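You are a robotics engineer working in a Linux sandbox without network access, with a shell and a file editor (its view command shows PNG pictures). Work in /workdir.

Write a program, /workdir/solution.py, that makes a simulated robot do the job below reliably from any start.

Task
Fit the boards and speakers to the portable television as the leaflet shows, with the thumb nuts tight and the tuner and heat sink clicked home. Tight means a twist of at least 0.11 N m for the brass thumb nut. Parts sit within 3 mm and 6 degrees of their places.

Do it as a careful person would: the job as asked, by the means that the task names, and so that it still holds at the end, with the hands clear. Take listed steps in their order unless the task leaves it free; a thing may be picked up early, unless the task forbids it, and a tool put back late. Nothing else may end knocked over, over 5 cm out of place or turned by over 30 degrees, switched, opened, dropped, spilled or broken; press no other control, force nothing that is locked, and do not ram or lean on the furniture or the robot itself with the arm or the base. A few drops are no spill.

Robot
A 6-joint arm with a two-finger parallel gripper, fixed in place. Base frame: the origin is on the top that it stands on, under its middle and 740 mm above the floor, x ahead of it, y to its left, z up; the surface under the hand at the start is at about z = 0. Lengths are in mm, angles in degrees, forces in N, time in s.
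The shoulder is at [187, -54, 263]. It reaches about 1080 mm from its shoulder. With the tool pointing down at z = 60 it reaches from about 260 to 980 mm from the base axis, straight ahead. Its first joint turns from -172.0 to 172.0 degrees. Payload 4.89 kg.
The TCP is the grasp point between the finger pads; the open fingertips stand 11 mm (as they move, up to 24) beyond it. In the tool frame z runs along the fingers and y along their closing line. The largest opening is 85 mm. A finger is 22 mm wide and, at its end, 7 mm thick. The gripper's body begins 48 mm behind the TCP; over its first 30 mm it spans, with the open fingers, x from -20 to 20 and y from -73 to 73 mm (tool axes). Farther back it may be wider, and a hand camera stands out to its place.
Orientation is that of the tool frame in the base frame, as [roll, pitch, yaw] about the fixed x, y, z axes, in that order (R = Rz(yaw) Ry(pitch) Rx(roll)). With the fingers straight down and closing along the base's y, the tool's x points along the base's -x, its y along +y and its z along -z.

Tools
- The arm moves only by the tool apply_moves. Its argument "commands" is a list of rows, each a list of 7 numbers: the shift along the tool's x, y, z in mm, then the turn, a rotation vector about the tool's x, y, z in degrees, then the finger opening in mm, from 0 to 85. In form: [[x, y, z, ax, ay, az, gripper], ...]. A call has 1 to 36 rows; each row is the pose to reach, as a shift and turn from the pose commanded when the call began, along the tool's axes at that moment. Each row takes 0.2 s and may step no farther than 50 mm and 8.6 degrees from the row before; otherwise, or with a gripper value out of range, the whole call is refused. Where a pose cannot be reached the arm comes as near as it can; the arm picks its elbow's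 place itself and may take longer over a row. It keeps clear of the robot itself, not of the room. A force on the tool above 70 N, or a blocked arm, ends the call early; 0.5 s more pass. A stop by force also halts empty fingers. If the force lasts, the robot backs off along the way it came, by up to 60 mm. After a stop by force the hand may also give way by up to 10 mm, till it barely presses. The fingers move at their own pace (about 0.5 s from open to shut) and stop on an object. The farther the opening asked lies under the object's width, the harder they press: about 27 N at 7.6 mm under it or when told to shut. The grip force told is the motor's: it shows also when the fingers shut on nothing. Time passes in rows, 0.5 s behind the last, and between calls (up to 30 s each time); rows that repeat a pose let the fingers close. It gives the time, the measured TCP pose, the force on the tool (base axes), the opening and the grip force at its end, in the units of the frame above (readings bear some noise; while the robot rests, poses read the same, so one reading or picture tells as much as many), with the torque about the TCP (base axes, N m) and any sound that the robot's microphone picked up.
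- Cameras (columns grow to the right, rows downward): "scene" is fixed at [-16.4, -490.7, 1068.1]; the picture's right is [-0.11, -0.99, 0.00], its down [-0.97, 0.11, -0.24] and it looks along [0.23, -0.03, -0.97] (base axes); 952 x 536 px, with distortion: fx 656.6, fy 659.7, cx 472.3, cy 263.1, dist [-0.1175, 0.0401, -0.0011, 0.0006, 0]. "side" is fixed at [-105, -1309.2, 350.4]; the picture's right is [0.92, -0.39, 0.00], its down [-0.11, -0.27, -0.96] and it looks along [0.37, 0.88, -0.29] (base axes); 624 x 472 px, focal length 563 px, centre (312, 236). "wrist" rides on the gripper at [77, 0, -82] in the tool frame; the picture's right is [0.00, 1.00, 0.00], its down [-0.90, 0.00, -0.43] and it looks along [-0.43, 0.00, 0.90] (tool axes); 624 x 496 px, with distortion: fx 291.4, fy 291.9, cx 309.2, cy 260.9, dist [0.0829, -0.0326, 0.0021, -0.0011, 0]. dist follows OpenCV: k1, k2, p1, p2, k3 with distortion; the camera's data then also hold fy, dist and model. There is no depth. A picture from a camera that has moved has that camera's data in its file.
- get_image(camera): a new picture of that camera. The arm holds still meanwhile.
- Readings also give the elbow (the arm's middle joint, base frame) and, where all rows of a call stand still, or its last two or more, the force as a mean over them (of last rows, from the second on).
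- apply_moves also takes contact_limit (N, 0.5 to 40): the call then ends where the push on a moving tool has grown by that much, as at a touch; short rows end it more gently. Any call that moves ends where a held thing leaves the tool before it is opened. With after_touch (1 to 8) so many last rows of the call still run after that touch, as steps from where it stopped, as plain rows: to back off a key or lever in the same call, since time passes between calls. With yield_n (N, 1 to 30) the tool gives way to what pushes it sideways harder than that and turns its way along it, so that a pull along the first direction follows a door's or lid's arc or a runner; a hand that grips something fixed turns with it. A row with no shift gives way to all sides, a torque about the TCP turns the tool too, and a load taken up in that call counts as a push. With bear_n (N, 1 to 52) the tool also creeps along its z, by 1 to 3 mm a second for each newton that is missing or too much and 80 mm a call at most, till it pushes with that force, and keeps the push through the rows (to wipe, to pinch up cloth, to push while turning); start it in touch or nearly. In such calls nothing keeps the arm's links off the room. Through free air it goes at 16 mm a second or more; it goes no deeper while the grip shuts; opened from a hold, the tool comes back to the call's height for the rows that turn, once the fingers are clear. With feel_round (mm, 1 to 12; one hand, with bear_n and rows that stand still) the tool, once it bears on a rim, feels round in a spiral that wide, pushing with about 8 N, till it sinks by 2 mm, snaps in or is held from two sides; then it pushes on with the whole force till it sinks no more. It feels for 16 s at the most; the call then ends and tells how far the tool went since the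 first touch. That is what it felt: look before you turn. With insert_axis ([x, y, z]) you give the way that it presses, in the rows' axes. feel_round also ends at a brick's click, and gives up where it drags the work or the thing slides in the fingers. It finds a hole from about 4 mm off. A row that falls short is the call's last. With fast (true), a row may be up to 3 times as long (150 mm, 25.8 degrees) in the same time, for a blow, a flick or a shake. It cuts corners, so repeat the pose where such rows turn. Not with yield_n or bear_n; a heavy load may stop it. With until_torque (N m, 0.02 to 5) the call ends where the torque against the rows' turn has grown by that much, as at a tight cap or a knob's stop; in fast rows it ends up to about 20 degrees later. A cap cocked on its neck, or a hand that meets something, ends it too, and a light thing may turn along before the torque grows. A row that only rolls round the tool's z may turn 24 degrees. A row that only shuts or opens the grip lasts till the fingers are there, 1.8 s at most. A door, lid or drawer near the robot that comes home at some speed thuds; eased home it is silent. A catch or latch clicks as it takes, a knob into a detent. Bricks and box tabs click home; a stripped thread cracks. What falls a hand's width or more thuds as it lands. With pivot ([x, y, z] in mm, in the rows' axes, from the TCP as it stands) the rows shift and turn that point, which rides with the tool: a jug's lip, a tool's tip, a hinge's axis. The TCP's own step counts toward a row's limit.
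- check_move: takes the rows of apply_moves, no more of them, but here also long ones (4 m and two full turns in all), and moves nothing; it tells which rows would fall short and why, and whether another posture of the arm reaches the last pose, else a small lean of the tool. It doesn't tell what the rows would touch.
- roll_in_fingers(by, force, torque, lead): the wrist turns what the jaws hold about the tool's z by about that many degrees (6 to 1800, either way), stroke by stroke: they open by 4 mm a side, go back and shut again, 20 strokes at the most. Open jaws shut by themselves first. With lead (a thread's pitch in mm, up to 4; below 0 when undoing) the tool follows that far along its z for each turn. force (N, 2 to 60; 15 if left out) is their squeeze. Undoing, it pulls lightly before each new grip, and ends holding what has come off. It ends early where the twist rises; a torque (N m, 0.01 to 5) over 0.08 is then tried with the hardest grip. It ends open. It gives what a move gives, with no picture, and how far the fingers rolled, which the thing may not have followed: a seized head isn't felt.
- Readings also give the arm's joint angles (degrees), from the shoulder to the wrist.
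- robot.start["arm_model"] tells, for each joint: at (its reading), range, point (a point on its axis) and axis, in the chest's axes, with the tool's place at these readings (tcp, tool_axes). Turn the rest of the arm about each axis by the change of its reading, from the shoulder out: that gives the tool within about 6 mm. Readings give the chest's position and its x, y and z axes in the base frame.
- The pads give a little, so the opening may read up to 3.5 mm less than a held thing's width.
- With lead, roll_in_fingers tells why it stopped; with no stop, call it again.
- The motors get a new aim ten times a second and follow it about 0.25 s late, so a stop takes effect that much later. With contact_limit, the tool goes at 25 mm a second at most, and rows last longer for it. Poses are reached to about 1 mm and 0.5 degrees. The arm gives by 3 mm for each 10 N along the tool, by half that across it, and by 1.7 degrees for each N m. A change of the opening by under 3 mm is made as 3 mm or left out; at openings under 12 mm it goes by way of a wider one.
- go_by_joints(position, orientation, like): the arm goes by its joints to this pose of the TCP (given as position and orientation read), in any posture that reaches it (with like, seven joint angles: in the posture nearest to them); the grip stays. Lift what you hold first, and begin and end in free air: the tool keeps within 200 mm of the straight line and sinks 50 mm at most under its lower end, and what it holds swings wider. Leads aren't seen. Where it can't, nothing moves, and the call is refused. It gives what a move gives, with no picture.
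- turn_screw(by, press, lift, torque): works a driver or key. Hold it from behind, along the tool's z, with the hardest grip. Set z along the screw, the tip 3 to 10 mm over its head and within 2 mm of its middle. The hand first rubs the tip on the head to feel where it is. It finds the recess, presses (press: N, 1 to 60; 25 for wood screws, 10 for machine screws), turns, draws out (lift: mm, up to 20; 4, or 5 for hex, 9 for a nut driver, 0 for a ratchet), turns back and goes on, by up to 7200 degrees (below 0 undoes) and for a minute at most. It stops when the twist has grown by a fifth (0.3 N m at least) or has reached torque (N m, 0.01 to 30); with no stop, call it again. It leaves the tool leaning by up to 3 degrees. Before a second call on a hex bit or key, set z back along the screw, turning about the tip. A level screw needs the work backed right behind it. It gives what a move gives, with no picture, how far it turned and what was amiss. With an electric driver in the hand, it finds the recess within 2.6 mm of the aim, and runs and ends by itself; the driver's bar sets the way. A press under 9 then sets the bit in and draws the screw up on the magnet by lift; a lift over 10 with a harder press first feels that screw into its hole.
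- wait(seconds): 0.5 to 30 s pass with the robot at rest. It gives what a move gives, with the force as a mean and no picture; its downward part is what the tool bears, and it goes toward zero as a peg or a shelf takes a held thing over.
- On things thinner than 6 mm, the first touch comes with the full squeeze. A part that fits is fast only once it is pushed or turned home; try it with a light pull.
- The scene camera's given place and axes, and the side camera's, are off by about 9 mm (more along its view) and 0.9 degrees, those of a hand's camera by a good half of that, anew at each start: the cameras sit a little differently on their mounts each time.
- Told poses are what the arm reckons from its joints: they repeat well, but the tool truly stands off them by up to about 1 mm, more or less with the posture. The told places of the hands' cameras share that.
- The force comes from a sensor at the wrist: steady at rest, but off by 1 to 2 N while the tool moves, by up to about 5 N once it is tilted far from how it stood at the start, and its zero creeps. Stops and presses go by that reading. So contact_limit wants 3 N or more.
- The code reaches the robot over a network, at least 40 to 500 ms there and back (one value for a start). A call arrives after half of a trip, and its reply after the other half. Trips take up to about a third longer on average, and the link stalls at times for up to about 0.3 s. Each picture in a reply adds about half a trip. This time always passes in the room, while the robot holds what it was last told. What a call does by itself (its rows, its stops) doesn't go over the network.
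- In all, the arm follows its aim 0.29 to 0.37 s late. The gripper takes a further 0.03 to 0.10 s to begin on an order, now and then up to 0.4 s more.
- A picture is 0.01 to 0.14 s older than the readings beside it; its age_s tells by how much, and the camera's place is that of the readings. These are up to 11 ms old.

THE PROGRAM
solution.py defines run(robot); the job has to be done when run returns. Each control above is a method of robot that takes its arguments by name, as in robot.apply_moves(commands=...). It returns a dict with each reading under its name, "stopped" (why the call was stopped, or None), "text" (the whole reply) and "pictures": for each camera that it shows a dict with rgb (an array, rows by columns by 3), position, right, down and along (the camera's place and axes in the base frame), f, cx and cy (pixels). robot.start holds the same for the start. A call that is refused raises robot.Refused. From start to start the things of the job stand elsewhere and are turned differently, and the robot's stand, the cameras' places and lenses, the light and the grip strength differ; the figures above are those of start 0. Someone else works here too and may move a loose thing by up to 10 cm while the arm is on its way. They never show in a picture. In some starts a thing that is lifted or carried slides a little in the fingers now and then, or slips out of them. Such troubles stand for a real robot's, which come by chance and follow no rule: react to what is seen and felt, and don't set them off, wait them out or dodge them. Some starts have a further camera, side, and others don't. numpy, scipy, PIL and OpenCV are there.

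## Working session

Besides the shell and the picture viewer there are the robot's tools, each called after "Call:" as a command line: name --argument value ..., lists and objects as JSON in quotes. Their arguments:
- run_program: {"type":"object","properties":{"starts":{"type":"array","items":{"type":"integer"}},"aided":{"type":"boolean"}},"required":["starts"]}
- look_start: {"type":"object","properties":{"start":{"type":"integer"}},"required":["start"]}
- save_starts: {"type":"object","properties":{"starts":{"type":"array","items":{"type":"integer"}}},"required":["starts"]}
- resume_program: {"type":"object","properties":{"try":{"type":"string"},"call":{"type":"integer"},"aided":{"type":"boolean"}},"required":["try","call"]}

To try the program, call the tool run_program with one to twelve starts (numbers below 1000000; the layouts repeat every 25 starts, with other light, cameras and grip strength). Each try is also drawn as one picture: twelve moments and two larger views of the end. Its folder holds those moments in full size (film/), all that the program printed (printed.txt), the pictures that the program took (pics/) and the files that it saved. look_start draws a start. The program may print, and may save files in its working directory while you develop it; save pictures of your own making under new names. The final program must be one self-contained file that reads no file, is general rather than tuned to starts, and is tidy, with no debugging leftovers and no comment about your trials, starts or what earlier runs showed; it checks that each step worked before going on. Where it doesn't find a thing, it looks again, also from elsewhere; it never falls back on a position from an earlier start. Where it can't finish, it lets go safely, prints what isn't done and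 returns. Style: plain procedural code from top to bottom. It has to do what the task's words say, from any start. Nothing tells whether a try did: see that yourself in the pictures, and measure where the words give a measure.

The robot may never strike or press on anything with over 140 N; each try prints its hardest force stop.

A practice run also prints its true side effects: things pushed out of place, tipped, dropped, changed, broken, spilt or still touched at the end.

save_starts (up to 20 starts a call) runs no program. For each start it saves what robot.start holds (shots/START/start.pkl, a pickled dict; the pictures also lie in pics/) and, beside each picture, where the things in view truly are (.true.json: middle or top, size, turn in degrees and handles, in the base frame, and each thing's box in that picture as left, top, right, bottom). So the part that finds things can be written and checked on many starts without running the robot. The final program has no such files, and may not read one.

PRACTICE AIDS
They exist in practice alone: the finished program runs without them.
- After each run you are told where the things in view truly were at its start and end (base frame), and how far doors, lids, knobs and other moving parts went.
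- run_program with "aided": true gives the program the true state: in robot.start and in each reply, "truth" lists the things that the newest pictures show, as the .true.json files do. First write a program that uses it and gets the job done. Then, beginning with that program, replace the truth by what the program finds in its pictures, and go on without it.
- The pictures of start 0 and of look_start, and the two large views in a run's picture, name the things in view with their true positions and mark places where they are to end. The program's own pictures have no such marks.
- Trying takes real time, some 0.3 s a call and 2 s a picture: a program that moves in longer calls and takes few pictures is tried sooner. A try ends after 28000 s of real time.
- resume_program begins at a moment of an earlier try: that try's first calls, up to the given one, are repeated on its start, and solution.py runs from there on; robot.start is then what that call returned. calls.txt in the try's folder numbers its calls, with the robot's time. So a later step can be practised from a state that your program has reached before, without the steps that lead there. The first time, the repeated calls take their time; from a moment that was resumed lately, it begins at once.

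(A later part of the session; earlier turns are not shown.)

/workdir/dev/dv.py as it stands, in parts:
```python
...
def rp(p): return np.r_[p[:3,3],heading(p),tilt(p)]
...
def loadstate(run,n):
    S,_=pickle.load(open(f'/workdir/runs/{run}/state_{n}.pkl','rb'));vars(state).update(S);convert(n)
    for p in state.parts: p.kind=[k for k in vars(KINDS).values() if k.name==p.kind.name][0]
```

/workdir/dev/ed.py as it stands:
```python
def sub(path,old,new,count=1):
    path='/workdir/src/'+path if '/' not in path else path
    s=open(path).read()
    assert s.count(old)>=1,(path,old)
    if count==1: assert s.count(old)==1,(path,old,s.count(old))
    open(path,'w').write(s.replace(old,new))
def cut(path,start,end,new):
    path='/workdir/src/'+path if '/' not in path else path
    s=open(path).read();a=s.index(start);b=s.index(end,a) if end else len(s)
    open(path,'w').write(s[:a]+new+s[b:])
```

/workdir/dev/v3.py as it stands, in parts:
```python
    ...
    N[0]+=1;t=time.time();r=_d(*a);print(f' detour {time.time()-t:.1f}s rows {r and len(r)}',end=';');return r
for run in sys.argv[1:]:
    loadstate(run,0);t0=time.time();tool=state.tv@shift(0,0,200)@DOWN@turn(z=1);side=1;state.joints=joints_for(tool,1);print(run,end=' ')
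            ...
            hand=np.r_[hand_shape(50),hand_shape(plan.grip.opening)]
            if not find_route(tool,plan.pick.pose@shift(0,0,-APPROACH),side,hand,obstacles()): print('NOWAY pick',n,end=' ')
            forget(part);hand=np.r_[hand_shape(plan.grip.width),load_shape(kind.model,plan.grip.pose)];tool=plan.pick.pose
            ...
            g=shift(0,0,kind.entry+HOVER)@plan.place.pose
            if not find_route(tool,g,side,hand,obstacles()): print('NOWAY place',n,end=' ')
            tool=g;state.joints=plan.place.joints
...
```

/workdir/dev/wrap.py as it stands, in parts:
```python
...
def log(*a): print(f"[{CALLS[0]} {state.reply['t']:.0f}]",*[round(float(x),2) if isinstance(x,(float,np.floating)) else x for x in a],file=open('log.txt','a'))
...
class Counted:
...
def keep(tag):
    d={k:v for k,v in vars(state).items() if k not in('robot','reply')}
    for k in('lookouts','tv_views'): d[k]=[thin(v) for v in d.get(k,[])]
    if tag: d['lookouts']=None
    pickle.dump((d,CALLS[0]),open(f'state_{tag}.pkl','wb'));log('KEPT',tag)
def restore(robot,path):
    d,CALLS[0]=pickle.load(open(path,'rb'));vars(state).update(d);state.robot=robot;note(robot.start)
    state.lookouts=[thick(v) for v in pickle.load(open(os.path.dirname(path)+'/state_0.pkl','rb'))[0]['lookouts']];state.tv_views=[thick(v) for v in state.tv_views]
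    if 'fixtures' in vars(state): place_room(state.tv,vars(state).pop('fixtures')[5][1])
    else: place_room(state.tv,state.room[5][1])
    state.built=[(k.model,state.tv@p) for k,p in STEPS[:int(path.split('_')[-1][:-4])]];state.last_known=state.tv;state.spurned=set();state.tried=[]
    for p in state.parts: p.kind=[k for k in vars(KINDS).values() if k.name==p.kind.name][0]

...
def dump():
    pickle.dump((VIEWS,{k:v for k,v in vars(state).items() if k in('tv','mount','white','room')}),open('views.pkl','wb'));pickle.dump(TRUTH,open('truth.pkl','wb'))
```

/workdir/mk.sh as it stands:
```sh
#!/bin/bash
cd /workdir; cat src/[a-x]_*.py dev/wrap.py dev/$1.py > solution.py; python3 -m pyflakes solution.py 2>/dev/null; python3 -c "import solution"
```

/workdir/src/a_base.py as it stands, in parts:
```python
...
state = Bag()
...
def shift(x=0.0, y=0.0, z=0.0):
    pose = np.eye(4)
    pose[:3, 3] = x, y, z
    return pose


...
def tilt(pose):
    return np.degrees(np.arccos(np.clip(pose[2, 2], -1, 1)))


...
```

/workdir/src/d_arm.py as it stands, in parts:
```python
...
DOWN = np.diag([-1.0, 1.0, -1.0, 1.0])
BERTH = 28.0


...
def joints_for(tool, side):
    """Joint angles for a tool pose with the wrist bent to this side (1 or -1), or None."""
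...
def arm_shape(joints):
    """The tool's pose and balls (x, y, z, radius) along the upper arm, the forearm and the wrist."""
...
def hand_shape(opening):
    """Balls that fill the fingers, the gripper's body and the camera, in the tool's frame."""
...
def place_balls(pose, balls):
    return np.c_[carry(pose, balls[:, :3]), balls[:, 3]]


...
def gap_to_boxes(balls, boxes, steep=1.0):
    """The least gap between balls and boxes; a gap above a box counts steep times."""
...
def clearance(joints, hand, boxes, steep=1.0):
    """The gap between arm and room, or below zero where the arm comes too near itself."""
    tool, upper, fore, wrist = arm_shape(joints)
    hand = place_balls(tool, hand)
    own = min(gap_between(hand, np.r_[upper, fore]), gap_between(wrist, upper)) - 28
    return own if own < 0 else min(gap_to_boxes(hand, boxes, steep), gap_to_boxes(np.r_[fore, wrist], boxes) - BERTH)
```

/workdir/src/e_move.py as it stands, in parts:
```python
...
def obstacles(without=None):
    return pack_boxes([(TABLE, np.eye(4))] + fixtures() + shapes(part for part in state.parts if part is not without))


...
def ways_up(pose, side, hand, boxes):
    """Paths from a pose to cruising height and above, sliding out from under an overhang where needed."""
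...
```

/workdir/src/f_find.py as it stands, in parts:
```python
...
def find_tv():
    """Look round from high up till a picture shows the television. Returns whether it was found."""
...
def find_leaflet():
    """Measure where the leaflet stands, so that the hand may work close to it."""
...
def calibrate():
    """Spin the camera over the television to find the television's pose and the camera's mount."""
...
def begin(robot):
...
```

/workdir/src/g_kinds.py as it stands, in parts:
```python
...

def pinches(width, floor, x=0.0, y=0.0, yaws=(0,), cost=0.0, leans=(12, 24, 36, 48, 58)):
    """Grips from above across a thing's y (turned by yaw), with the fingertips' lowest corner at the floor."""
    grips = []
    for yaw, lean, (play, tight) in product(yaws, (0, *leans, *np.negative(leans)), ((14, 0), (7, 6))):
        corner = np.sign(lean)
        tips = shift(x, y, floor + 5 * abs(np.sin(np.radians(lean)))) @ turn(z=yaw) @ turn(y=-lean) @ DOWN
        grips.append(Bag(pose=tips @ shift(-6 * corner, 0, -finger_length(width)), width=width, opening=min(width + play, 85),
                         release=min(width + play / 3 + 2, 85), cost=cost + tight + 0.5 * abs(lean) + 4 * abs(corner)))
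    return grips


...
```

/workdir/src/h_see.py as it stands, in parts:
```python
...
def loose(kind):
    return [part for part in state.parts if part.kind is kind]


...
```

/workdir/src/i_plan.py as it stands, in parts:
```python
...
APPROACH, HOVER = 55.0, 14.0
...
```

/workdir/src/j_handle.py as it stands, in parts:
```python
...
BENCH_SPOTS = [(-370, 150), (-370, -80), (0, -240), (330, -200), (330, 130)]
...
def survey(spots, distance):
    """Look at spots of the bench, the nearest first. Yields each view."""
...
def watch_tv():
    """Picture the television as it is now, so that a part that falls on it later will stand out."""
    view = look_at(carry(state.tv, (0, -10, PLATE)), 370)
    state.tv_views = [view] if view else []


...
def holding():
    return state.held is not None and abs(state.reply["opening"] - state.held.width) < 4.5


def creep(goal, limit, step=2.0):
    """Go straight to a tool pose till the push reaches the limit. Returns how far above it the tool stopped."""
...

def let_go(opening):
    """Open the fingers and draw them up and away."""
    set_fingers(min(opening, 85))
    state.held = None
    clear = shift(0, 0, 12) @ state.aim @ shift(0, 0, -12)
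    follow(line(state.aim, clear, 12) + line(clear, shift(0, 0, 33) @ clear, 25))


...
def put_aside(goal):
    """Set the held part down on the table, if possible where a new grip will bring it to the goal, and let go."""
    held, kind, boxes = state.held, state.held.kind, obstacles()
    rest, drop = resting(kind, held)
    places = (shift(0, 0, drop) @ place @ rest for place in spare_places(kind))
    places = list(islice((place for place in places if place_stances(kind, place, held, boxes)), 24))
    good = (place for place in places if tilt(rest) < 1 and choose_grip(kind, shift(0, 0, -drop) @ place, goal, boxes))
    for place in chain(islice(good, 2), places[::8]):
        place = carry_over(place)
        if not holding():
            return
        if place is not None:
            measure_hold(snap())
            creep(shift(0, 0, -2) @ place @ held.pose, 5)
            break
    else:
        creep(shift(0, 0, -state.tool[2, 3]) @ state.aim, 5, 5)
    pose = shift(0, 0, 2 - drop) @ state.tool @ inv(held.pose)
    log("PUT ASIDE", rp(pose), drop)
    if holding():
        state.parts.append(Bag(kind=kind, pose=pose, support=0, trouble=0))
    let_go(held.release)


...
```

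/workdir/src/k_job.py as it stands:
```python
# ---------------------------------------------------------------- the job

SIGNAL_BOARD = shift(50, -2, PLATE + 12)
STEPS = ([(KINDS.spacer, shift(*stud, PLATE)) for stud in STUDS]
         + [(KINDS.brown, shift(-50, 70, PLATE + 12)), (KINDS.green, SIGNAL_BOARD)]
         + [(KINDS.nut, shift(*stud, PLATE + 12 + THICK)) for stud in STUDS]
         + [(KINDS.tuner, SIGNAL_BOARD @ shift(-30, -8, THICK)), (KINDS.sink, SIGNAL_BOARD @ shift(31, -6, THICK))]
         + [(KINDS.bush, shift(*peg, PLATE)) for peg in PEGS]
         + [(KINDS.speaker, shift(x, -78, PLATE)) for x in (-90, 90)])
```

```bash
cd /workdir/dev && cat > x3.py <<'E'
from dv import *
run,n=sys.argv[1],int(sys.argv[2]);loadstate(run,n);kind=STEPS[n][0]
part=max(loose(kind),key=lambda p:norm(p.pose[:2,3]));print(rp(part.pose));boxes=obstacles(part);out=[]
for g in kind.grips:
    for spin,side in product(kind.spins,(1,-1)):
        t=part.pose@spin@g.pose;j=joints_for(t,side) if t[2,2]<-.45 else None
        if j is None or joints_for(t@shift(0,0,-APPROACH),side) is None: continue
        _,u,f,w=arm_shape(j);h=gap_to_boxes(place_balls(t,hand_shape(g.opening)),boxes,3)
        if h>.8: out.append(f'cost {g.cost:.0f} w{g.width} lean {180-tilt(t):.0f} side {side} elbow {j[2]:.0f} fore {gap_to_boxes(f,boxes):.0f} z {f[-1,2]:.0f} wrist {gap_to_boxes(w,boxes):.0f} hand {h:.0f} exit {len(ways_up(t@shift(0,0,-APPROACH),side,hand_shape(g.opening),boxes))}')
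print('\n'.join(out[:24]))
E
python3 x3.py 021_start287 16; python3 x3.py 021_start287 5; grep -h "look green" ../runs/021_start287/log.txt
```

```text
[ 992.76 -447.06    0.     35.87    0.  ]
cost 53 w74 lean 48 side 1 elbow 19 fore 14 z 124 wrist 14 hand 30 exit 5
cost 58 w74 lean 58 side 1 elbow 19 fore -22 z 78 wrist -32 hand 2 exit 0
cost 59 w74 lean 48 side 1 elbow 19 fore 14 z 124 wrist 14 hand 30 exit 5
cost 64 w74 lean 58 side 1 elbow 19 fore -22 z 78 wrist -32 hand 2 exit 0
cost 131 w74.0 lean 45 side 1 elbow 26 fore 12 z 123 wrist 12 hand 2 exit 5
cost 131 w74.0 lean 45 side 1 elbow 26 fore 12 z 123 wrist 12 hand 2 exit 5
cost 137 w74.0 lean 45 side 1 elbow 26 fore 12 z 123 wrist 12 hand 2 exit 5
cost 137 w74.0 lean 45 side 1 elbow 26 fore 12 z 123 wrist 12 hand 2 exit 5
[1059.66 -281.79   15.6   -90.11    0.3 ]
cost 68 w17.5 lean 48 side 1 elbow 22 fore 27 z 137 wrist 27 hand 16 exit 5
cost 68 w17.5 lean 48 side 1 elbow 22 fore 27 z 137 wrist 27 hand 34 exit 5
cost 73 w17.5 lean 58 side 1 elbow 25 fore -20 z 90 wrist -20 hand 32 exit 5
cost 74 w17.5 lean 48 side 1 elbow 22 fore 27 z 137 wrist 27 hand 16 exit 5
cost 74 w17.5 lean 48 side 1 elbow 22 fore 27 z 137 wrist 27 hand 37 exit 5
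cost 79 w17.5 lean 58 side 1 elbow 25 fore -20 z 90 wrist -20 hand 32 exit 5
[154 278] look green signal board [1059.89 -281.5    15.59  -90.03    0.18] 0.9 grip 68.0 17.5 cost 80.42 1
```

```bash
cd /workdir/dev && python3 - <<'E'
from ed import *
sub('d_arm.py','BERTH = 28.0\n','')
sub('d_arm.py','''    return own if own < 0 else min(gap_to_boxes(hand, boxes, steep), gap_to_boxes(np.r_[fore, wrist], boxes) - BERTH)''',
'''    arm = np.r_[fore + [0, 0, 0, 25], wrist + [0, 0, 0, 15]]
    return own if own < 0 else min(gap_to_boxes(hand, boxes, steep), gap_to_boxes(arm, boxes))''')
sub('g_kinds.py','leans=(12, 24, 36, 48, 58)','leans=(12, 24, 33, 39, 43, 46, 50, 58)')
E
python3 x3.py 021_start287 16 | head; python3 x3.py 021_start287 5 | head;  timeout 550 python3 v3.py 021_start287 017_start2{00,02,04,14} 018_start2{25,26,27,28,29,30,31,32}
```

```text
[ 992.76 -447.06    0.     35.87    0.  ]
cost 50 w74 lean 43 side 1 elbow 15 fore 36 z 146 wrist 36 hand 51 exit 5
cost 52 w74 lean 46 side 1 elbow 18 fore 23 z 133 wrist 23 hand 42 exit 5
cost 54 w74 lean 50 side 1 elbow 20 fore 5 z 115 wrist 5 hand 18 exit 5
cost 56 w74 lean 43 side 1 elbow 15 fore 36 z 146 wrist 36 hand 50 exit 5
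cost 58 w74 lean 46 side 1 elbow 18 fore 23 z 133 wrist 23 hand 42 exit 5
cost 58 w74 lean 58 side 1 elbow 19 fore -22 z 78 wrist -32 hand 2 exit 0
cost 60 w74 lean 50 side 1 elbow 20 fore 5 z 115 wrist 5 hand 18 exit 5
cost 64 w74 lean 58 side 1 elbow 19 fore -22 z 78 wrist -32 hand 2 exit 0
cost 131 w74.0 lean 45 side 1 elbow 26 fore 12 z 123 wrist 12 hand 2 exit 5
[1059.66 -281.79   15.6   -90.11    0.3 ]
cost 66 w17.5 lean 43 side 1 elbow 15 fore 49 z 159 wrist 49 hand 19 exit 5
cost 66 w17.5 lean 43 side 1 elbow 15 fore 49 z 159 wrist 49 hand 34 exit 5
cost 67 w17.5 lean 46 side 1 elbow 20 fore 36 z 146 wrist 36 hand 17 exit 5
cost 67 w17.5 lean 46 side 1 elbow 20 fore 36 z 146 wrist 36 hand 34 exit 5
cost 69 w17.5 lean 50 side 1 elbow 23 fore 18 z 128 wrist 18 hand 15 exit 5
cost 69 w17.5 lean 50 side 1 elbow 23 fore 18 z 128 wrist 18 hand 34 exit 5
cost 72 w17.5 lean 43 side 1 elbow 15 fore 49 z 159 wrist 49 hand 19 exit 5
cost 72 w17.5 lean 43 side 1 elbow 15 fore 49 z 159 wrist 49 hand 37 exit 5
cost 73 w17.5 lean 46 side 1 elbow 20 fore 36 z 146 wrist 36 hand 17 exit 5
021_start287 [4 grip 35] [5 grip 66] [10 grip 31] [16 grip 50] 7s
017_start200 18s
017_start202 [5 grip 40] 14s
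017_start204 [1 grip 20] [4 grip 20] [5 grip 21] NOWAY place 14 [16 grip 41] 20s
017_start214 [5 grip 40] [16 grip 24] 17s
018_start225 27s
018_start226 11s
018_start227 [5 grip 40] 15s
018_start228 [5 grip 50] 16s
018_start229 [1 grip 20] [4 grip 20] [5 grip 21] NOWAY pick 13 [14 grip 20] [16 grip 41] 24s
018_start230 [4 grip 20] [5 grip 40] [16 grip 41] 21s
018_start231 10s
018_start232 [11 grip 21] 11s
```

```bash
cd /workdir/dev && sed -e "s/print('NOWAY pick',n,end=' ')/why('pick',n,tool,plan.pick.pose@shift(0,0,-APPROACH),side,hand)/; s/print('NOWAY place',n,end=' ')/why('place',n,tool,g,side,hand)/; s/^for run in/def why(w,n,a,b,side,hand): print('\\\\nNOWAY',w,n,rp(a),joints_for(a,side),len(ways_up(a,side,hand,obstacles())),rp(b),joints_for(b,side),len(ways_up(b,side,hand,obstacles())))\nfor run in/" v3.py > x4.py; python3 x4.py 017_start204 018_start229
```

```text
017_start204 [1 grip 20] [4 grip 20] [5 grip 21] 
NOWAY place 14 [  17.37 -490.45   29.08  165.    156.  ] [-99.11  34.63 121.33 153.34 113.87 -83.56] 0 [ 193.53 -329.39   97.08  179.65  156.  ] [-74.22  13.27 138.76 144.98 113.   -72.44] 5
[16 grip 41] 24s
018_start229 [1 grip 20] [4 grip 20] [5 grip 21] 
NOWAY pick 13 [ 191.99 -152.9    97.08  150.29  156.  ] [-69.59  -4.19 153.29 130.24 105.12 -37.36] 0 [ 190.98 -534.24   82.29  165.    168.  ] [-85.24  30.15 110.78 136.82 101.28 -69.83] 5
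[14 grip 20] [16 grip 41] 23s
```

```bash
cd /workdir && cat >> src/k_job.py <<'E'
def get_bearings():
    """Find the television, the leaflet and the parts. Returns whether the television was found."""
    if not any(find_tv() and calibrate() for _ in range(2)):
        return False
    find_leaflet()
    state.lookouts = list(survey(BENCH_SPOTS, 380))
    return True


def run(robot):
    begin(robot)
    left = list(STEPS)
    try:
        if get_bearings():
            watch_tv()
            while left:
                kind, place = left[0]
                if not fit_part(kind, state.tv @ place, sum(other is kind for other, _ in left)):
                    break
                left.pop(0)
                if kind.board:
                    state.lookouts = list(survey(BENCH_SPOTS, 380))
                watch_tv()
        else:
            print("The television was not found.")
    except robot.Refused as refusal:
        print("The robot refused a call:", refusal)
        if holding():
            lower_till_borne()
            let_go(state.held.release)
    print("Not fitted: " + ", ".join(kind.name for kind, _ in left) if left else "All parts are fitted.")
E
cd dev && python3 - <<'E'
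from ed import *
sub('j_handle.py','''        creep(shift(0, 0, -state.tool[2, 3]) @ state.aim, 5, 5)
''','''        lower_till_borne()
''')
sub('j_handle.py','''def let_go(''','''def lower_till_borne():
    creep(shift(0, 0, -state.tool[2, 3]) @ state.aim, 5, 5)


def let_go(''')
E
cat > m9.py <<'E'
_run=run;_fit_part=fit_part
def fit_part(*a):
    keep(len(state.built));return _fit_part(*a)
def run(robot):
    try: _run(Counted(robot))
    except Exception:
        import traceback;t=traceback.format_exc();log(t);print('CRASH',t.splitlines()[-1])
    finally: dump()
E
python3 - <<'E'
from ed import *
sub('/workdir/dev/wrap.py',"if tag: d['lookouts']=None","if tag not in(0,5,6): d['lookouts']=None")
sub('/workdir/dev/wrap.py',"pickle.load(open(os.path.dirname(path)+'/state_0.pkl','rb'))[0]['lookouts']]","pickle.load(open(os.path.dirname(path)+'/state_%d.pkl'%max(k for k in(0,5,6) if k<=int(path.split('_')[-1][:-4])),'rb'))[0]['lookouts']]")
E
cd ..; ./mk.sh m9
```

```text
(no output)
```

Call:
run_program --starts '[312,301,304,305]'

```text
start 312: the program ran to its end; ended at 1654 s after 583 calls; force stops 0; side effects: none; picture: runs/023_start312/film.png
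truly, at the start (base frame, mm): white spacer middle [516.0, -119.0, 6.0], turned 106.0 degrees; blue bush middle [300.0, -264.0, 5.0], turned 167.0 degrees; white spacer middle [441.0, -75.0, 6.0], turned 141.0 degrees; blue bush middle [608.0, -65.0, 5.0], turned 162.0 degrees; white spacer middle [604.0, -139.0, 6.0], turned 79.0 degrees; blue bush middle [529.0, -78.0, 5.0], turned 72.0 degrees; white spacer middle [483.0, -248.0, 6.0], turned 26.0 degrees; blue bush middle [469.0, -141.0, 5.0], turned -161.0 degrees; slim speaker middle [993.0, -448.0, 12.0], turned -144.0 degrees; slim speaker middle [405.0, -432.0, 12.0], turned 176.0 degrees; brown supply board middle [970.0, -282.0, 28.0], turned -90.0 degrees; green signal board middle [1060.0, -282.0, 23.0], turned -90.0 degrees; brass thumb nut middle [330.0, -326.0, 7.0], turned 118.0 degrees; brass thumb nut middle [438.0, -498.0, 7.0], turned -15.0 degrees; brass thumb nut middle [314.0, -371.0, 7.0], turned 128.0 degrees; brass thumb nut middle [376.0, -365.0, 7.0], turned -115.0 degrees
truly, at the end (base frame, mm): white spacer middle [749.0, -315.0, 40.0], turned 149.0 degrees; blue bush middle [570.0, -239.0, 39.0], turned -130.0 degrees; white spacer middle [572.0, -315.0, 40.0], turned 156.0 degrees; blue bush middle [850.0, -239.0, 39.0], turned 100.0 degrees; white spacer middle [848.0, -388.0, 40.0], turned 135.0 degrees; blue bush middle [750.0, -239.0, 39.0], turned 56.0 degrees; blue bush middle [670.0, -239.0, 39.0], turned -172.0 degrees; slim speaker middle [800.0, -240.0, 47.0], turned -180.0 degrees; slim speaker middle [620.0, -239.0, 47.0], turned -180.0 degrees; brown supply board middle [760.0, -387.0, 58.0], turned 180.0 degrees; green signal board middle [660.0, -316.0, 53.0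], turned 180.0 degrees; brass thumb nut middle [748.0, -315.0, 54.0], turned 151.0 degrees; brass thumb nut middle [848.0, -387.0, 54.0], turned 21.0 degrees; brass thumb nut middle [572.0, -315.0, 54.0], turned 136.0 degrees; brass thumb nut middle [672.0, -387.0, 54.0], turned -137.0 degrees; silver tuner middle [690.0, -303.0, 56.0], turned 180.0 degrees
All parts are fitted.

start 301: the program ran to its end; ended at 1442 s after 530 calls; force stops 0; side effects: none; picture: runs/023_start301/film.png
truly, at the start (base frame, mm): white spacer middle [439.0, -286.0, 6.0], turned 89.0 degrees; blue bush middle [627.0, -261.0, 5.0], turned -102.0 degrees; white spacer middle [763.0, -471.0, 6.0], turned 19.0 degrees; blue bush middle [442.0, -346.0, 5.0], turned -175.0 degrees; white spacer middle [660.0, -295.0, 6.0], turned 11.0 degrees; blue bush middle [636.0, -503.0, 5.0], turned -163.0 degrees; white spacer middle [486.0, -305.0, 6.0], turned -39.0 degrees; blue bush middle [574.0, -290.0, 5.0], turned -131.0 degrees; slim speaker middle [372.0, 327.0, 12.0], turned -61.0 degrees; slim speaker middle [792.0, -183.0, 12.0], turned -44.0 degrees; brown supply board middle [291.0, 107.0, 28.0], turned 45.0 degrees; green signal board middle [228.0, 171.0, 23.0], turned 45.0 degrees; brass thumb nut middle [848.0, -81.0, 7.0], turned 82.0 degrees; brass thumb nut middle [695.0, -241.0, 7.0], turned 95.0 degrees; brass thumb nut middle [636.0, -208.0, 7.0], turned -78.0 degrees; brass thumb nut middle [689.0, -172.0, 7.0], turned 131.0 degrees
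truly, at the end (base frame, mm): white spacer middle [452.0, 95.0, 40.0], turned 179.0 degrees; white spacer middle [597.0, -151.0, 40.0], turned -25.0 degrees; blue bush middle [346.0, -8.0, 39.0], turned -174.0 degrees; white spacer middle [577.0, -29.0, 40.0], turned 56.0 degrees; blue bush middle [544.0, -205.0, 39.0], turned -146.0 degrees; white spacer middle [471.0, -27.0, 40.0], turned 5.0 degrees; blue bush middle [417.0, -78.0, 39.0], turned -86.0 degrees; slim speaker middle [381.0, -43.0, 47.0], turned -45.0 degrees; slim speaker middle [509.0, -171.0, 47.0], turned -45.0 degrees; brown supply board middle [514.0, 33.0, 58.0], turned -45.0 degrees; green signal board middle [534.0, -89.0, 53.0], turned -45.0 degrees; brass thumb nut middle [596.0, -151.0, 54.0], turned -1.0 degrees; brass thumb nut middle [472.0, -26.0, 54.0], turned 109.0 degrees; brass thumb nut middle [452.0, 95.0, 54.0], turned -103.0 degrees; brass thumb nut middle [576.0, -29.0, 55.0], turned 112.0 degrees; silver tuner middle [504.0, -77.0, 56.0], turned -45.0 degrees
All parts are fitted.

start 304: the program ran to its end; ended at 1556 s after 573 calls; force stops 0; side effects: none; picture: runs/023_start304/film.png
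truly, at the start (base frame, mm): white spacer middle [91.0, -418.0, 6.0], turned -118.0 degrees; blue bush middle [71.0, -454.0, 5.0], turned -103.0 degrees; white spacer middle [28.0, -401.0, 6.0], turned -133.0 degrees; blue bush middle [181.0, -530.0, 5.0], turned 159.0 degrees; white spacer middle [56.0, -540.0, 6.0], turned -57.0 degrees; blue bush middle [154.0, -653.0, 5.0], turned -10.0 degrees; white spacer middle [71.0, -635.0, 6.0], turned 166.0 degrees; blue bush middle [12.0, -490.0, 5.0], turned 19.0 degrees; slim speaker middle [390.0, 122.0, 12.0], turned 14.0 degrees; slim speaker middle [408.0, -572.0, 12.0], turned -47.0 degrees; brown supply board middle [232.0, -30.0, 28.0], turned 0.0 degrees; green signal board middle [238.0, 144.0, 16.0], turned -120.0 degrees; brass thumb nut middle [246.0, -689.0, 7.0], turned -34.0 degrees; brass thumb nut middle [411.0, -357.0, 7.0], turned -76.0 degrees; brass thumb nut middle [312.0, -594.0, 7.0], turned -4.0 degrees; brass thumb nut middle [364.0, -663.0, 7.0], turned -122.0 degrees
truly, at the end (base frame, mm): white spacer middle [337.0, -152.0, 40.0], turned -112.0 degrees; blue bush middle [189.0, -150.0, 39.0], turned -99.0 degrees; white spacer middle [337.0, -327.0, 40.0], turned -72.0 degrees; blue bush middle [189.0, -250.0, 39.0], turned 129.0 degrees; white spacer middle [265.0, -253.0, 40.0], turned -56.0 degrees; blue bush middle [189.0, -430.0, 39.0], turned -62.0 degrees; white spacer middle [265.0, -429.0, 40.0], turned 168.0 degrees; blue bush middle [189.0, -330.0, 39.0], turned 30.0 degrees; slim speaker middle [189.0, -200.0, 47.0], turned 90.0 degrees; slim speaker middle [189.0, -380.0, 47.0], turned -90.0 degrees; brown supply board middle [336.0, -240.0, 58.0], turned -90.0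 degrees; green signal board middle [265.0, -340.0, 53.0], turned -90.0 degrees; brass thumb nut middle [265.0, -428.0, 54.0], turned -43.0 degrees; brass thumb nut middle [337.0, -152.0, 54.0], turned -106.0 degrees; brass thumb nut middle [337.0, -328.0, 54.0], turned -62.0 degrees; brass thumb nut middle [265.0, -252.0, 54.0], turned -138.0 degrees
All parts are fitted.

start 305: the program ran to its end; ended at 1915 s after 676 calls; force stops 0; side effects: none; picture: runs/023_start305/film.png
truly, at the start (base frame, mm): white spacer middle [220.0, -546.0, 6.0], turned -103.0 degrees; blue bush middle [73.0, -500.0, 5.0], turned -24.0 degrees; white spacer middle [145.0, -686.0, 6.0], turned -79.0 degrees; blue bush middle [184.0, -742.0, 5.0], turned 50.0 degrees; white spacer middle [202.0, -636.0, 6.0], turned -39.0 degrees; blue bush middle [108.0, -722.0, 5.0], turned -93.0 degrees; white spacer middle [170.0, -578.0, 6.0], turned 166.0 degrees; blue bush middle [155.0, -613.0, 5.0], turned 147.0 degrees; slim speaker middle [402.0, 144.0, 12.0], turned 123.0 degrees; slim speaker middle [304.0, -588.0, 12.0], turned -88.0 degrees; brown supply board middle [232.0, -30.0, 28.0], turned 0.0 degrees; green signal board middle [284.0, 120.0, 20.0], turned 73.0 degrees; brass thumb nut middle [254.0, -633.0, 7.0], turned 85.0 degrees; brass thumb nut middle [254.0, -512.0, 7.0], turned 174.0 degrees; brass thumb nut middle [350.0, -585.0, 7.0], turned 13.0 degrees; brass thumb nut middle [376.0, -700.0, 7.0], turned -143.0 degrees
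truly, at the end (base frame, mm): blue bush middle [73.0, -500.0, 5.0], turned -24.0 degrees; white spacer middle [266.0, -428.0, 40.0], turned -63.0 degrees; blue bush middle [184.0, -742.0, 5.0], turned 50.0 degrees; white spacer middle [265.0, -252.0, 40.0], turned 22.0 degrees; blue bush middle [108.0, -722.0, 5.0], turned -93.0 degrees; white spacer middle [338.0, -328.0, 40.0], turned -149.0 degrees; blue bush middle [155.0, -613.0, 5.0], turned 147.0 degrees; slim speaker middle [402.0, 144.0, 12.0], turned 123.0 degrees; slim speaker middle [302.0, -589.0, 12.0], turned -89.0 degrees; brown supply board middle [337.0, -239.0, 58.0], turned -90.0 degrees; green signal board middle [265.0, -341.0, 53.0], turned -90.0 degrees; brass thumb nut middle [254.0, -633.0, 7.0], turned 85.0 degrees; brass thumb nut middle [337.0, -152.0, 54.0], turned -153.0 degrees; brass thumb nut middle [343.0, -624.0, 9.0], turned -64.0 degrees; brass thumb nut middle [376.0, -700.0, 7.0], turned -143.0 degrees; silver tuner middle [378.0, -646.0, 8.0], turned -105.0 degrees
The robot refused a call: row 28 goes too far
Not fitted: brass thumb nut, brass thumb nut, brass thumb nut, tuner, heat sink, blue bush, blue bush, blue bush, blue bush, slim speaker, slim speaker
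```

```bash
cd /workdir && grep -h -E "SLIP|search|stray|NOT S|MISSED|MOVED|ASIDE|CARRY|NO WAY|NO PLAN|thud|BLOCKED|LEANT|SHORT" runs/023_start3{12,01,04}/log.txt | cut -c1-200; echo; tail -60 runs/023_start305/log.txt | cut -c1-220
```

```text
[137 222] CARRY FAILED 1 None 55.9 [ 970.6 -254.9   72.4   90.3  155.9]
[139 230] CARRY FAILED 2 None 55.9 [ 970.2 -254.3  132.3   89.8  155.6]
[141 235] CARRY FAILED 2 None 55.9 [ 967.1  -254.3   174.7    89.9   155.59]
[143 239] CARRY FAILED 2 None 55.9 [ 965.2  -253.3   200.2    89.9   155.57]
[144 241] CARRY FAILED 1 None 55.9 [ 963.   -253.5   219.8    89.9   155.26]
[146 245] CARRY FAILED 2 None 55.9 [ 958.6  -252.6   253.6    89.9   155.11]
[148 257] PUT ASIDE [ 958.43 -280.08   14.4   -89.5     2.17] 5.15
[156 265] stray brown supply board [(0, 0.72), (1, 0.72), (0, 0.72), (0, 0.72), (0, 0.72), (0, 0.72), (0, 0.72)] [ 957.87 -279.43   16.13  -89.43    0.44] 0.88
[482 1423] BLOCKED 15.64
[524 1494] CARRY FAILED 4 stopped in row 10: the held thing left the tool; the commanded pose is now the measured one 24.8 [ 457.1  -402.6   122.    176.6   179.64]
[524 1494] SLIP [ 457.1  -402.6   122.    176.6   179.64]
[533 1506] stray slim speaker [(0, 0.54), (0, 0.54), (0, 0.54), (0, 0.54), (0, 0.54), (0, 0.47), (0, 0.46)] [ 431.42 -418.3     0.     -3.77    0.  ] 0.63
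[546 1550] BLOCKED 13.8
[551 1564] BLOCKED 13.68
[555 1592] CARRY FAILED 2 stopped in row 30: the held thing left the tool; the commanded pose is now the measured one 24.8 [ 388.6  -397.6    54.5     0.7   179.28]
[564 1605] stray slim speaker [(0, 0.56), (0, 0.56), (0, 0.56), (0, 0.56), (0, 0.53), (0, 0.48), (180, 0.36)] [ 388.77 -396.34    0.      5.      0.  ] 0.65
[330 1130] MISSED
[341 1147] stray tuner [(0, 0.52), (0, 0.52), (0, 0.52), (0, 0.51), (180, 0.48), (180, 0.48), (0, 0.4)] [ 676.25 -271.6     0.    148.74    0.  ] 0.67
[479 1368] BLOCKED 14.78
[69 120] MISSED
[80 136] stray white spacer [(0, 0.54), (0, 0.54), (0, 0.54), (41, 0.32), (43, 0.31), (90, 0.3), (90, 0.3)] [  93.47 -333.77    0.     -0.      0.  ] 0.81
[105 177] stray white spacer [(0, 0.52), (0, 0.52), (0, 0.52), (0, 0.32), (48, 0.31), (45, 0.29), (0, 0.29)] [  55.57 -539.83    0.      0.      0.  ] 0.79
[130 219] stray white spacer [(0, 0.57), (0, 0.57), (0, 0.57), (44, 0.37), (42, 0.36), (90, 0.32), (41, 0.32)] [  70.49 -635.3     0.     -0.      0.  ] 0.92
[479 1384] CARRY FAILED 46 stopped in row 7: the held thing left the tool; the commanded pose is now the measured one 5.9 [ 157.2  -632.9   107.7    47.8   179.78]
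[479 1384] SLIP [ 157.2  -632.9   107.7    47.8   179.78]
[488 1397] stray blue bush [(0, 0.52), (0, 0.52), (0, 0.52), (0, 0.32), (45, 0.29), (42, 0.29), (43, 0.28)] [ 153.27 -654.41    0.      0.      0.  ] 0.82
[502 1421] BLOCKED 15.18
[545 1492]   ! apply_moves stopped in row 14: the held thing left the tool; the commanded pose is now the measured one thud  [ 299. -512.  120.]
[545 1496] CARRY FAILED 2 stopped in row 14: the held thing left the tool; the commanded pose is now the measured one 24.8 [ 298.6  -511.9   119.6   115.4   179.86]
[545 1496] SLIP [ 298.6  -511.9   119.6   115.4   179.86]
[554 1507] stray slim speaker [(0, 0.57), (0, 0.57), (0, 0.57), (0, 0.57), (0, 0.55), (0, 0.48), (173, 0.41)] [ 329.66 -532.65    0.    113.74    0.  ] 0.65

[461 1240] survey {'speaker': 2, 'tuner': 1, 'sink': 1, 'nut': 2, 'bush': 4}
[464 1246] survey {'speaker': 2, 'tuner': 1, 'sink': 1, 'nut': 2, 'bush': 4}
[467 1254] survey {'speaker': 2, 'tuner': 1, 'sink': 1, 'nut': 2, 'bush': 4}
[471 1272] survey {'speaker': 2, 'tuner': 1, 'sink': 1, 'nut': 2, 'bush': 4}
[471 1272] NOT SEEN brass thumb nut
[478 1298] search brass thumb nut 2 3 192 [(0.07, [-177.0, -918.0, 7.0]), (0.03, [-285.0, -483.0, 7.0]), (0.05, [-230.0, -471.0, 7.0])]
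[481 1306] search brass thumb nut 2 3 195 [(0.07, [-177.0, -918.0, 7.0]), (0.03, [-285.0, -483.0, 7.0]), (0.05, [-230.0, -471.0, 7.0]), (0.13, [539.0, -999.0, 7.0]), (0.17, [311.0, -611.0, 7.0]), (0.09, [260.0, -509.0, 7
[484 1315] search brass thumb nut 2 3 189 [(0.07, [-177.0, -918.0, 7.0]), (0.03, [-285.0, -483.0, 7.0]), (0.05, [-230.0, -471.0, 7.0]), (0.13, [539.0, -999.0, 7.0]), (0.17, [311.0, -611.0, 7.0]), (0.09, [260.0, -509.0, 7
[490 1331] search brass thumb nut 2 3 238 [(0.07, [-177.0, -918.0, 7.0]), (0.03, [-285.0, -483.0, 7.0]), (0.05, [-230.0, -471.0, 7.0]), (0.13, [539.0, -999.0, 7.0]), (0.17, [311.0, -611.0, 7.0]), (0.09, [260.0, -509.0, 7
[493 1340] search brass thumb nut 2 3 205 [(0.07, [-177.0, -918.0, 7.0]), (0.03, [-285.0, -483.0, 7.0]), (0.05, [-230.0, -471.0, 7.0]), (0.13, [539.0, -999.0, 7.0]), (0.17, [311.0, -611.0, 7.0]), (0.09, [260.0, -509.0, 7
[500 1362] search brass thumb nut 2 3 198 [(0.07, [-177.0, -918.0, 7.0]), (0.03, [-285.0, -483.0, 7.0]), (0.05, [-230.0, -471.0, 7.0]), (0.13, [539.0, -999.0, 7.0]), (0.17, [311.0, -611.0, 7.0]), (0.09, [260.0, -509.0, 7
[503 1371] survey {'speaker': 2, 'tuner': 1, 'sink': 1, 'nut': 2, 'bush': 4}
[506 1380] survey {'speaker': 2, 'tuner': 1, 'sink': 1, 'nut': 2, 'bush': 4}
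[509 1386] survey {'speaker': 2, 'tuner': 1, 'sink': 1, 'nut': 2, 'bush': 4}
[512 1392] survey {'speaker': 2, 'tuner': 1, 'sink': 1, 'nut': 2, 'bush': 4}
[515 1400] survey {'speaker': 2, 'tuner': 1, 'sink': 1, 'nut': 2, 'bush': 4}
[518 1407] survey {'speaker': 2, 'tuner': 1, 'sink': 1, 'nut': 2, 'bush': 4}
[521 1415] survey {'speaker': 2, 'tuner': 1, 'sink': 1, 'nut': 2, 'bush': 4}
[524 1422] survey {'speaker': 2, 'tuner': 1, 'sink': 1, 'nut': 2, 'bush': 4}
[527 1429] survey {'speaker': 2, 'tuner': 1, 'sink': 1, 'nut': 2, 'bush': 4}
[530 1436] survey {'speaker': 2, 'tuner': 1, 'sink': 1, 'nut': 2, 'bush': 4}
[534 1455] survey {'speaker': 2, 'tuner': 1, 'sink': 1, 'nut': 2, 'bush': 4}
[541 1478] stray brass thumb nut [(47, 0.17), (47, 0.17), (90, 0.16), (45, 0.14), (132, 0.14), (0, 0.13), (0, 0.13)] [ 310.06 -617.37    7.29  135.05   46.98] 0.31
[541 1478] NOT SEEN brass thumb nut
[547 1496] search brass thumb nut 2 3 192 [(0.04, [-164.0, -896.0, 7.0]), (0.06, [-305.0, -496.0, 7.0]), (0.09, [-290.0, -468.0, 7.0])]
[550 1504] search brass thumb nut 2 3 195 [(0.04, [-164.0, -896.0, 7.0]), (0.06, [-305.0, -496.0, 7.0]), (0.09, [-290.0, -468.0, 7.0]), (0.04, [343.0, -953.0, 7.0]), (0.08, [643.0, -563.0, 7.0]), (0.07, [683.0, -539.0, 7
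[553 1512] search brass thumb nut 2 3 189 [(0.04, [-164.0, -896.0, 7.0]), (0.06, [-305.0, -496.0, 7.0]), (0.09, [-290.0, -468.0, 7.0]), (0.04, [343.0, -953.0, 7.0]), (0.08, [643.0, -563.0, 7.0]), (0.07, [683.0, -539.0, 7
[559 1529] search brass thumb nut 2 3 238 [(0.04, [-164.0, -896.0, 7.0]), (0.06, [-305.0, -496.0, 7.0]), (0.09, [-290.0, -468.0, 7.0]), (0.04, [343.0, -953.0, 7.0]), (0.08, [643.0, -563.0, 7.0]), (0.07, [683.0, -539.0, 7
[562 1539] search brass thumb nut 2 3 205 [(0.04, [-164.0, -896.0, 7.0]), (0.06, [-305.0, -496.0, 7.0]), (0.09, [-290.0, -468.0, 7.0]), (0.04, [343.0, -953.0, 7.0]), (0.08, [643.0, -563.0, 7.0]), (0.07, [683.0, -539.0, 7
[569 1561] search brass thumb nut 2 3 198 [(0.04, [-164.0, -896.0, 7.0]), (0.06, [-305.0, -496.0, 7.0]), (0.09, [-290.0, -468.0, 7.0]), (0.04, [343.0, -953.0, 7.0]), (0.08, [643.0, -563.0, 7.0]), (0.07, [683.0, -539.0, 7
[572 1569] survey {'speaker': 2, 'tuner': 1, 'sink': 1, 'nut': 2, 'bush': 4}
[575 1576] survey {'speaker': 2, 'tuner': 1, 'sink': 1, 'nut': 2, 'bush': 4}
[578 1583] survey {'speaker': 2, 'tuner': 1, 'sink': 1, 'nut': 2, 'bush': 4}
[581 1589] survey {'speaker': 2, 'tuner': 1, 'sink': 1, 'nut': 2, 'bush': 4}
[584 1596] survey {'speaker': 2, 'tuner': 1, 'sink': 1, 'nut': 2, 'bush': 4}
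[587 1602] survey {'speaker': 2, 'tuner': 1, 'sink': 1, 'nut': 2, 'bush': 4}
[590 1610] survey {'speaker': 2, 'tuner': 1, 'sink': 1, 'nut': 2, 'bush': 4}
[593 1616] survey {'speaker': 2, 'tuner': 1, 'sink': 1, 'nut': 2, 'bush': 4}
[596 1622] survey {'speaker': 2, 'tuner': 1, 'sink': 1, 'nut': 2, 'bush': 4}
[599 1629] survey {'speaker': 2, 'tuner': 1, 'sink': 1, 'nut': 2, 'bush': 4}
[603 1646] survey {'speaker': 2, 'tuner': 1, 'sink': 1, 'nut': 2, 'bush': 4}
[611 1703] stray brass thumb nut [(133, 0.12), (41, 0.11), (137, 0.11), (133, 0.1), (44, 0.09), (46, 0.09), (0, 0.08)] [-377.75 -336.34   16.37   -0.03  133.14] 0.32
[611 1703] NOT SEEN brass thumb nut
[619 1736] search brass thumb nut 2 3 192 [(0.08, [-305.0, -497.0, 7.0]), (0.03, [-268.0, -492.0, 7.0]), (0.09, [-230.0, -472.0, 7.0]), (0.04, [-305.0, -459.0, 7.0])]
[622 1744] search brass thumb nut 2 3 195 [(0.08, [-305.0, -497.0, 7.0]), (0.03, [-268.0, -492.0, 7.0]), (0.09, [-230.0, -472.0, 7.0]), (0.04, [-305.0, -459.0, 7.0]), (0.09, [260.0, -508.0, 7.0])]
[625 1753] search brass thumb nut 2 3 189 [(0.08, [-305.0, -497.0, 7.0]), (0.03, [-268.0, -492.0, 7.0]), (0.09, [-230.0, -472.0, 7.0]), (0.04, [-305.0, -459.0, 7.0]), (0.09, [260.0, -508.0, 7.0]), (0.05, [-352.0, -330.0,
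[631 1768] search brass thumb nut 2 3 238 [(0.08, [-305.0, -497.0, 7.0]), (0.03, [-268.0, -492.0, 7.0]), (0.09, [-230.0, -472.0, 7.0]), (0.04, [-305.0, -459.0, 7.0]), (0.09, [260.0, -508.0, 7.0]), (0.05, [-352.0, -330.0,
[634 1778] search brass thumb nut 2 3 205 [(0.08, [-305.0, -497.0, 7.0]), (0.03, [-268.0, -492.0, 7.0]), (0.09, [-230.0, -472.0, 7.0]), (0.04, [-305.0, -459.0, 7.0]), (0.09, [260.0, -508.0, 7.0]), (0.05, [-352.0, -330.0,
[641 1799] search brass thumb nut 2 3 198 [(0.08, [-305.0, -497.0, 7.0]), (0.03, [-268.0, -492.0, 7.0]), (0.09, [-230.0, -472.0, 7.0]), (0.04, [-305.0, -459.0, 7.0]), (0.09, [260.0, -508.0, 7.0]), (0.05, [-352.0, -330.0,
[644 1806] survey {'speaker': 2, 'tuner': 1, 'sink': 1, 'nut': 2, 'bush': 4}
[647 1815] survey {'speaker': 2, 'tuner': 1, 'sink': 1, 'nut': 2, 'bush': 4}
[650 1822] survey {'speaker': 2, 'tuner': 1, 'sink': 1, 'nut': 2, 'bush': 4}
[653 1828] survey {'speaker': 2, 'tuner': 1, 'sink': 1, 'nut': 2, 'bush': 4}
[656 1835] survey {'speaker': 2, 'tuner': 1, 'sink': 1, 'nut': 2, 'bush': 4}
[659 1841] survey {'speaker': 2, 'tuner': 1, 'sink': 1, 'nut': 2, 'bush': 4}
[662 1849] survey {'speaker': 2, 'tuner': 1, 'sink': 1, 'nut': 2, 'bush': 4}
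[665 1855] survey {'speaker': 2, 'tuner': 1, 'sink': 1, 'nut': 2, 'bush': 4}
[668 1862] survey {'speaker': 2, 'tuner': 1, 'sink': 1, 'nut': 2, 'bush': 4}
[671 1869] survey {'speaker': 2, 'tuner': 1, 'sink': 1, 'nut': 2, 'bush': 4}
[675 1887] survey {'speaker': 2, 'tuner': 1, 'sink': 1, 'nut': 2, 'bush': 4}
```

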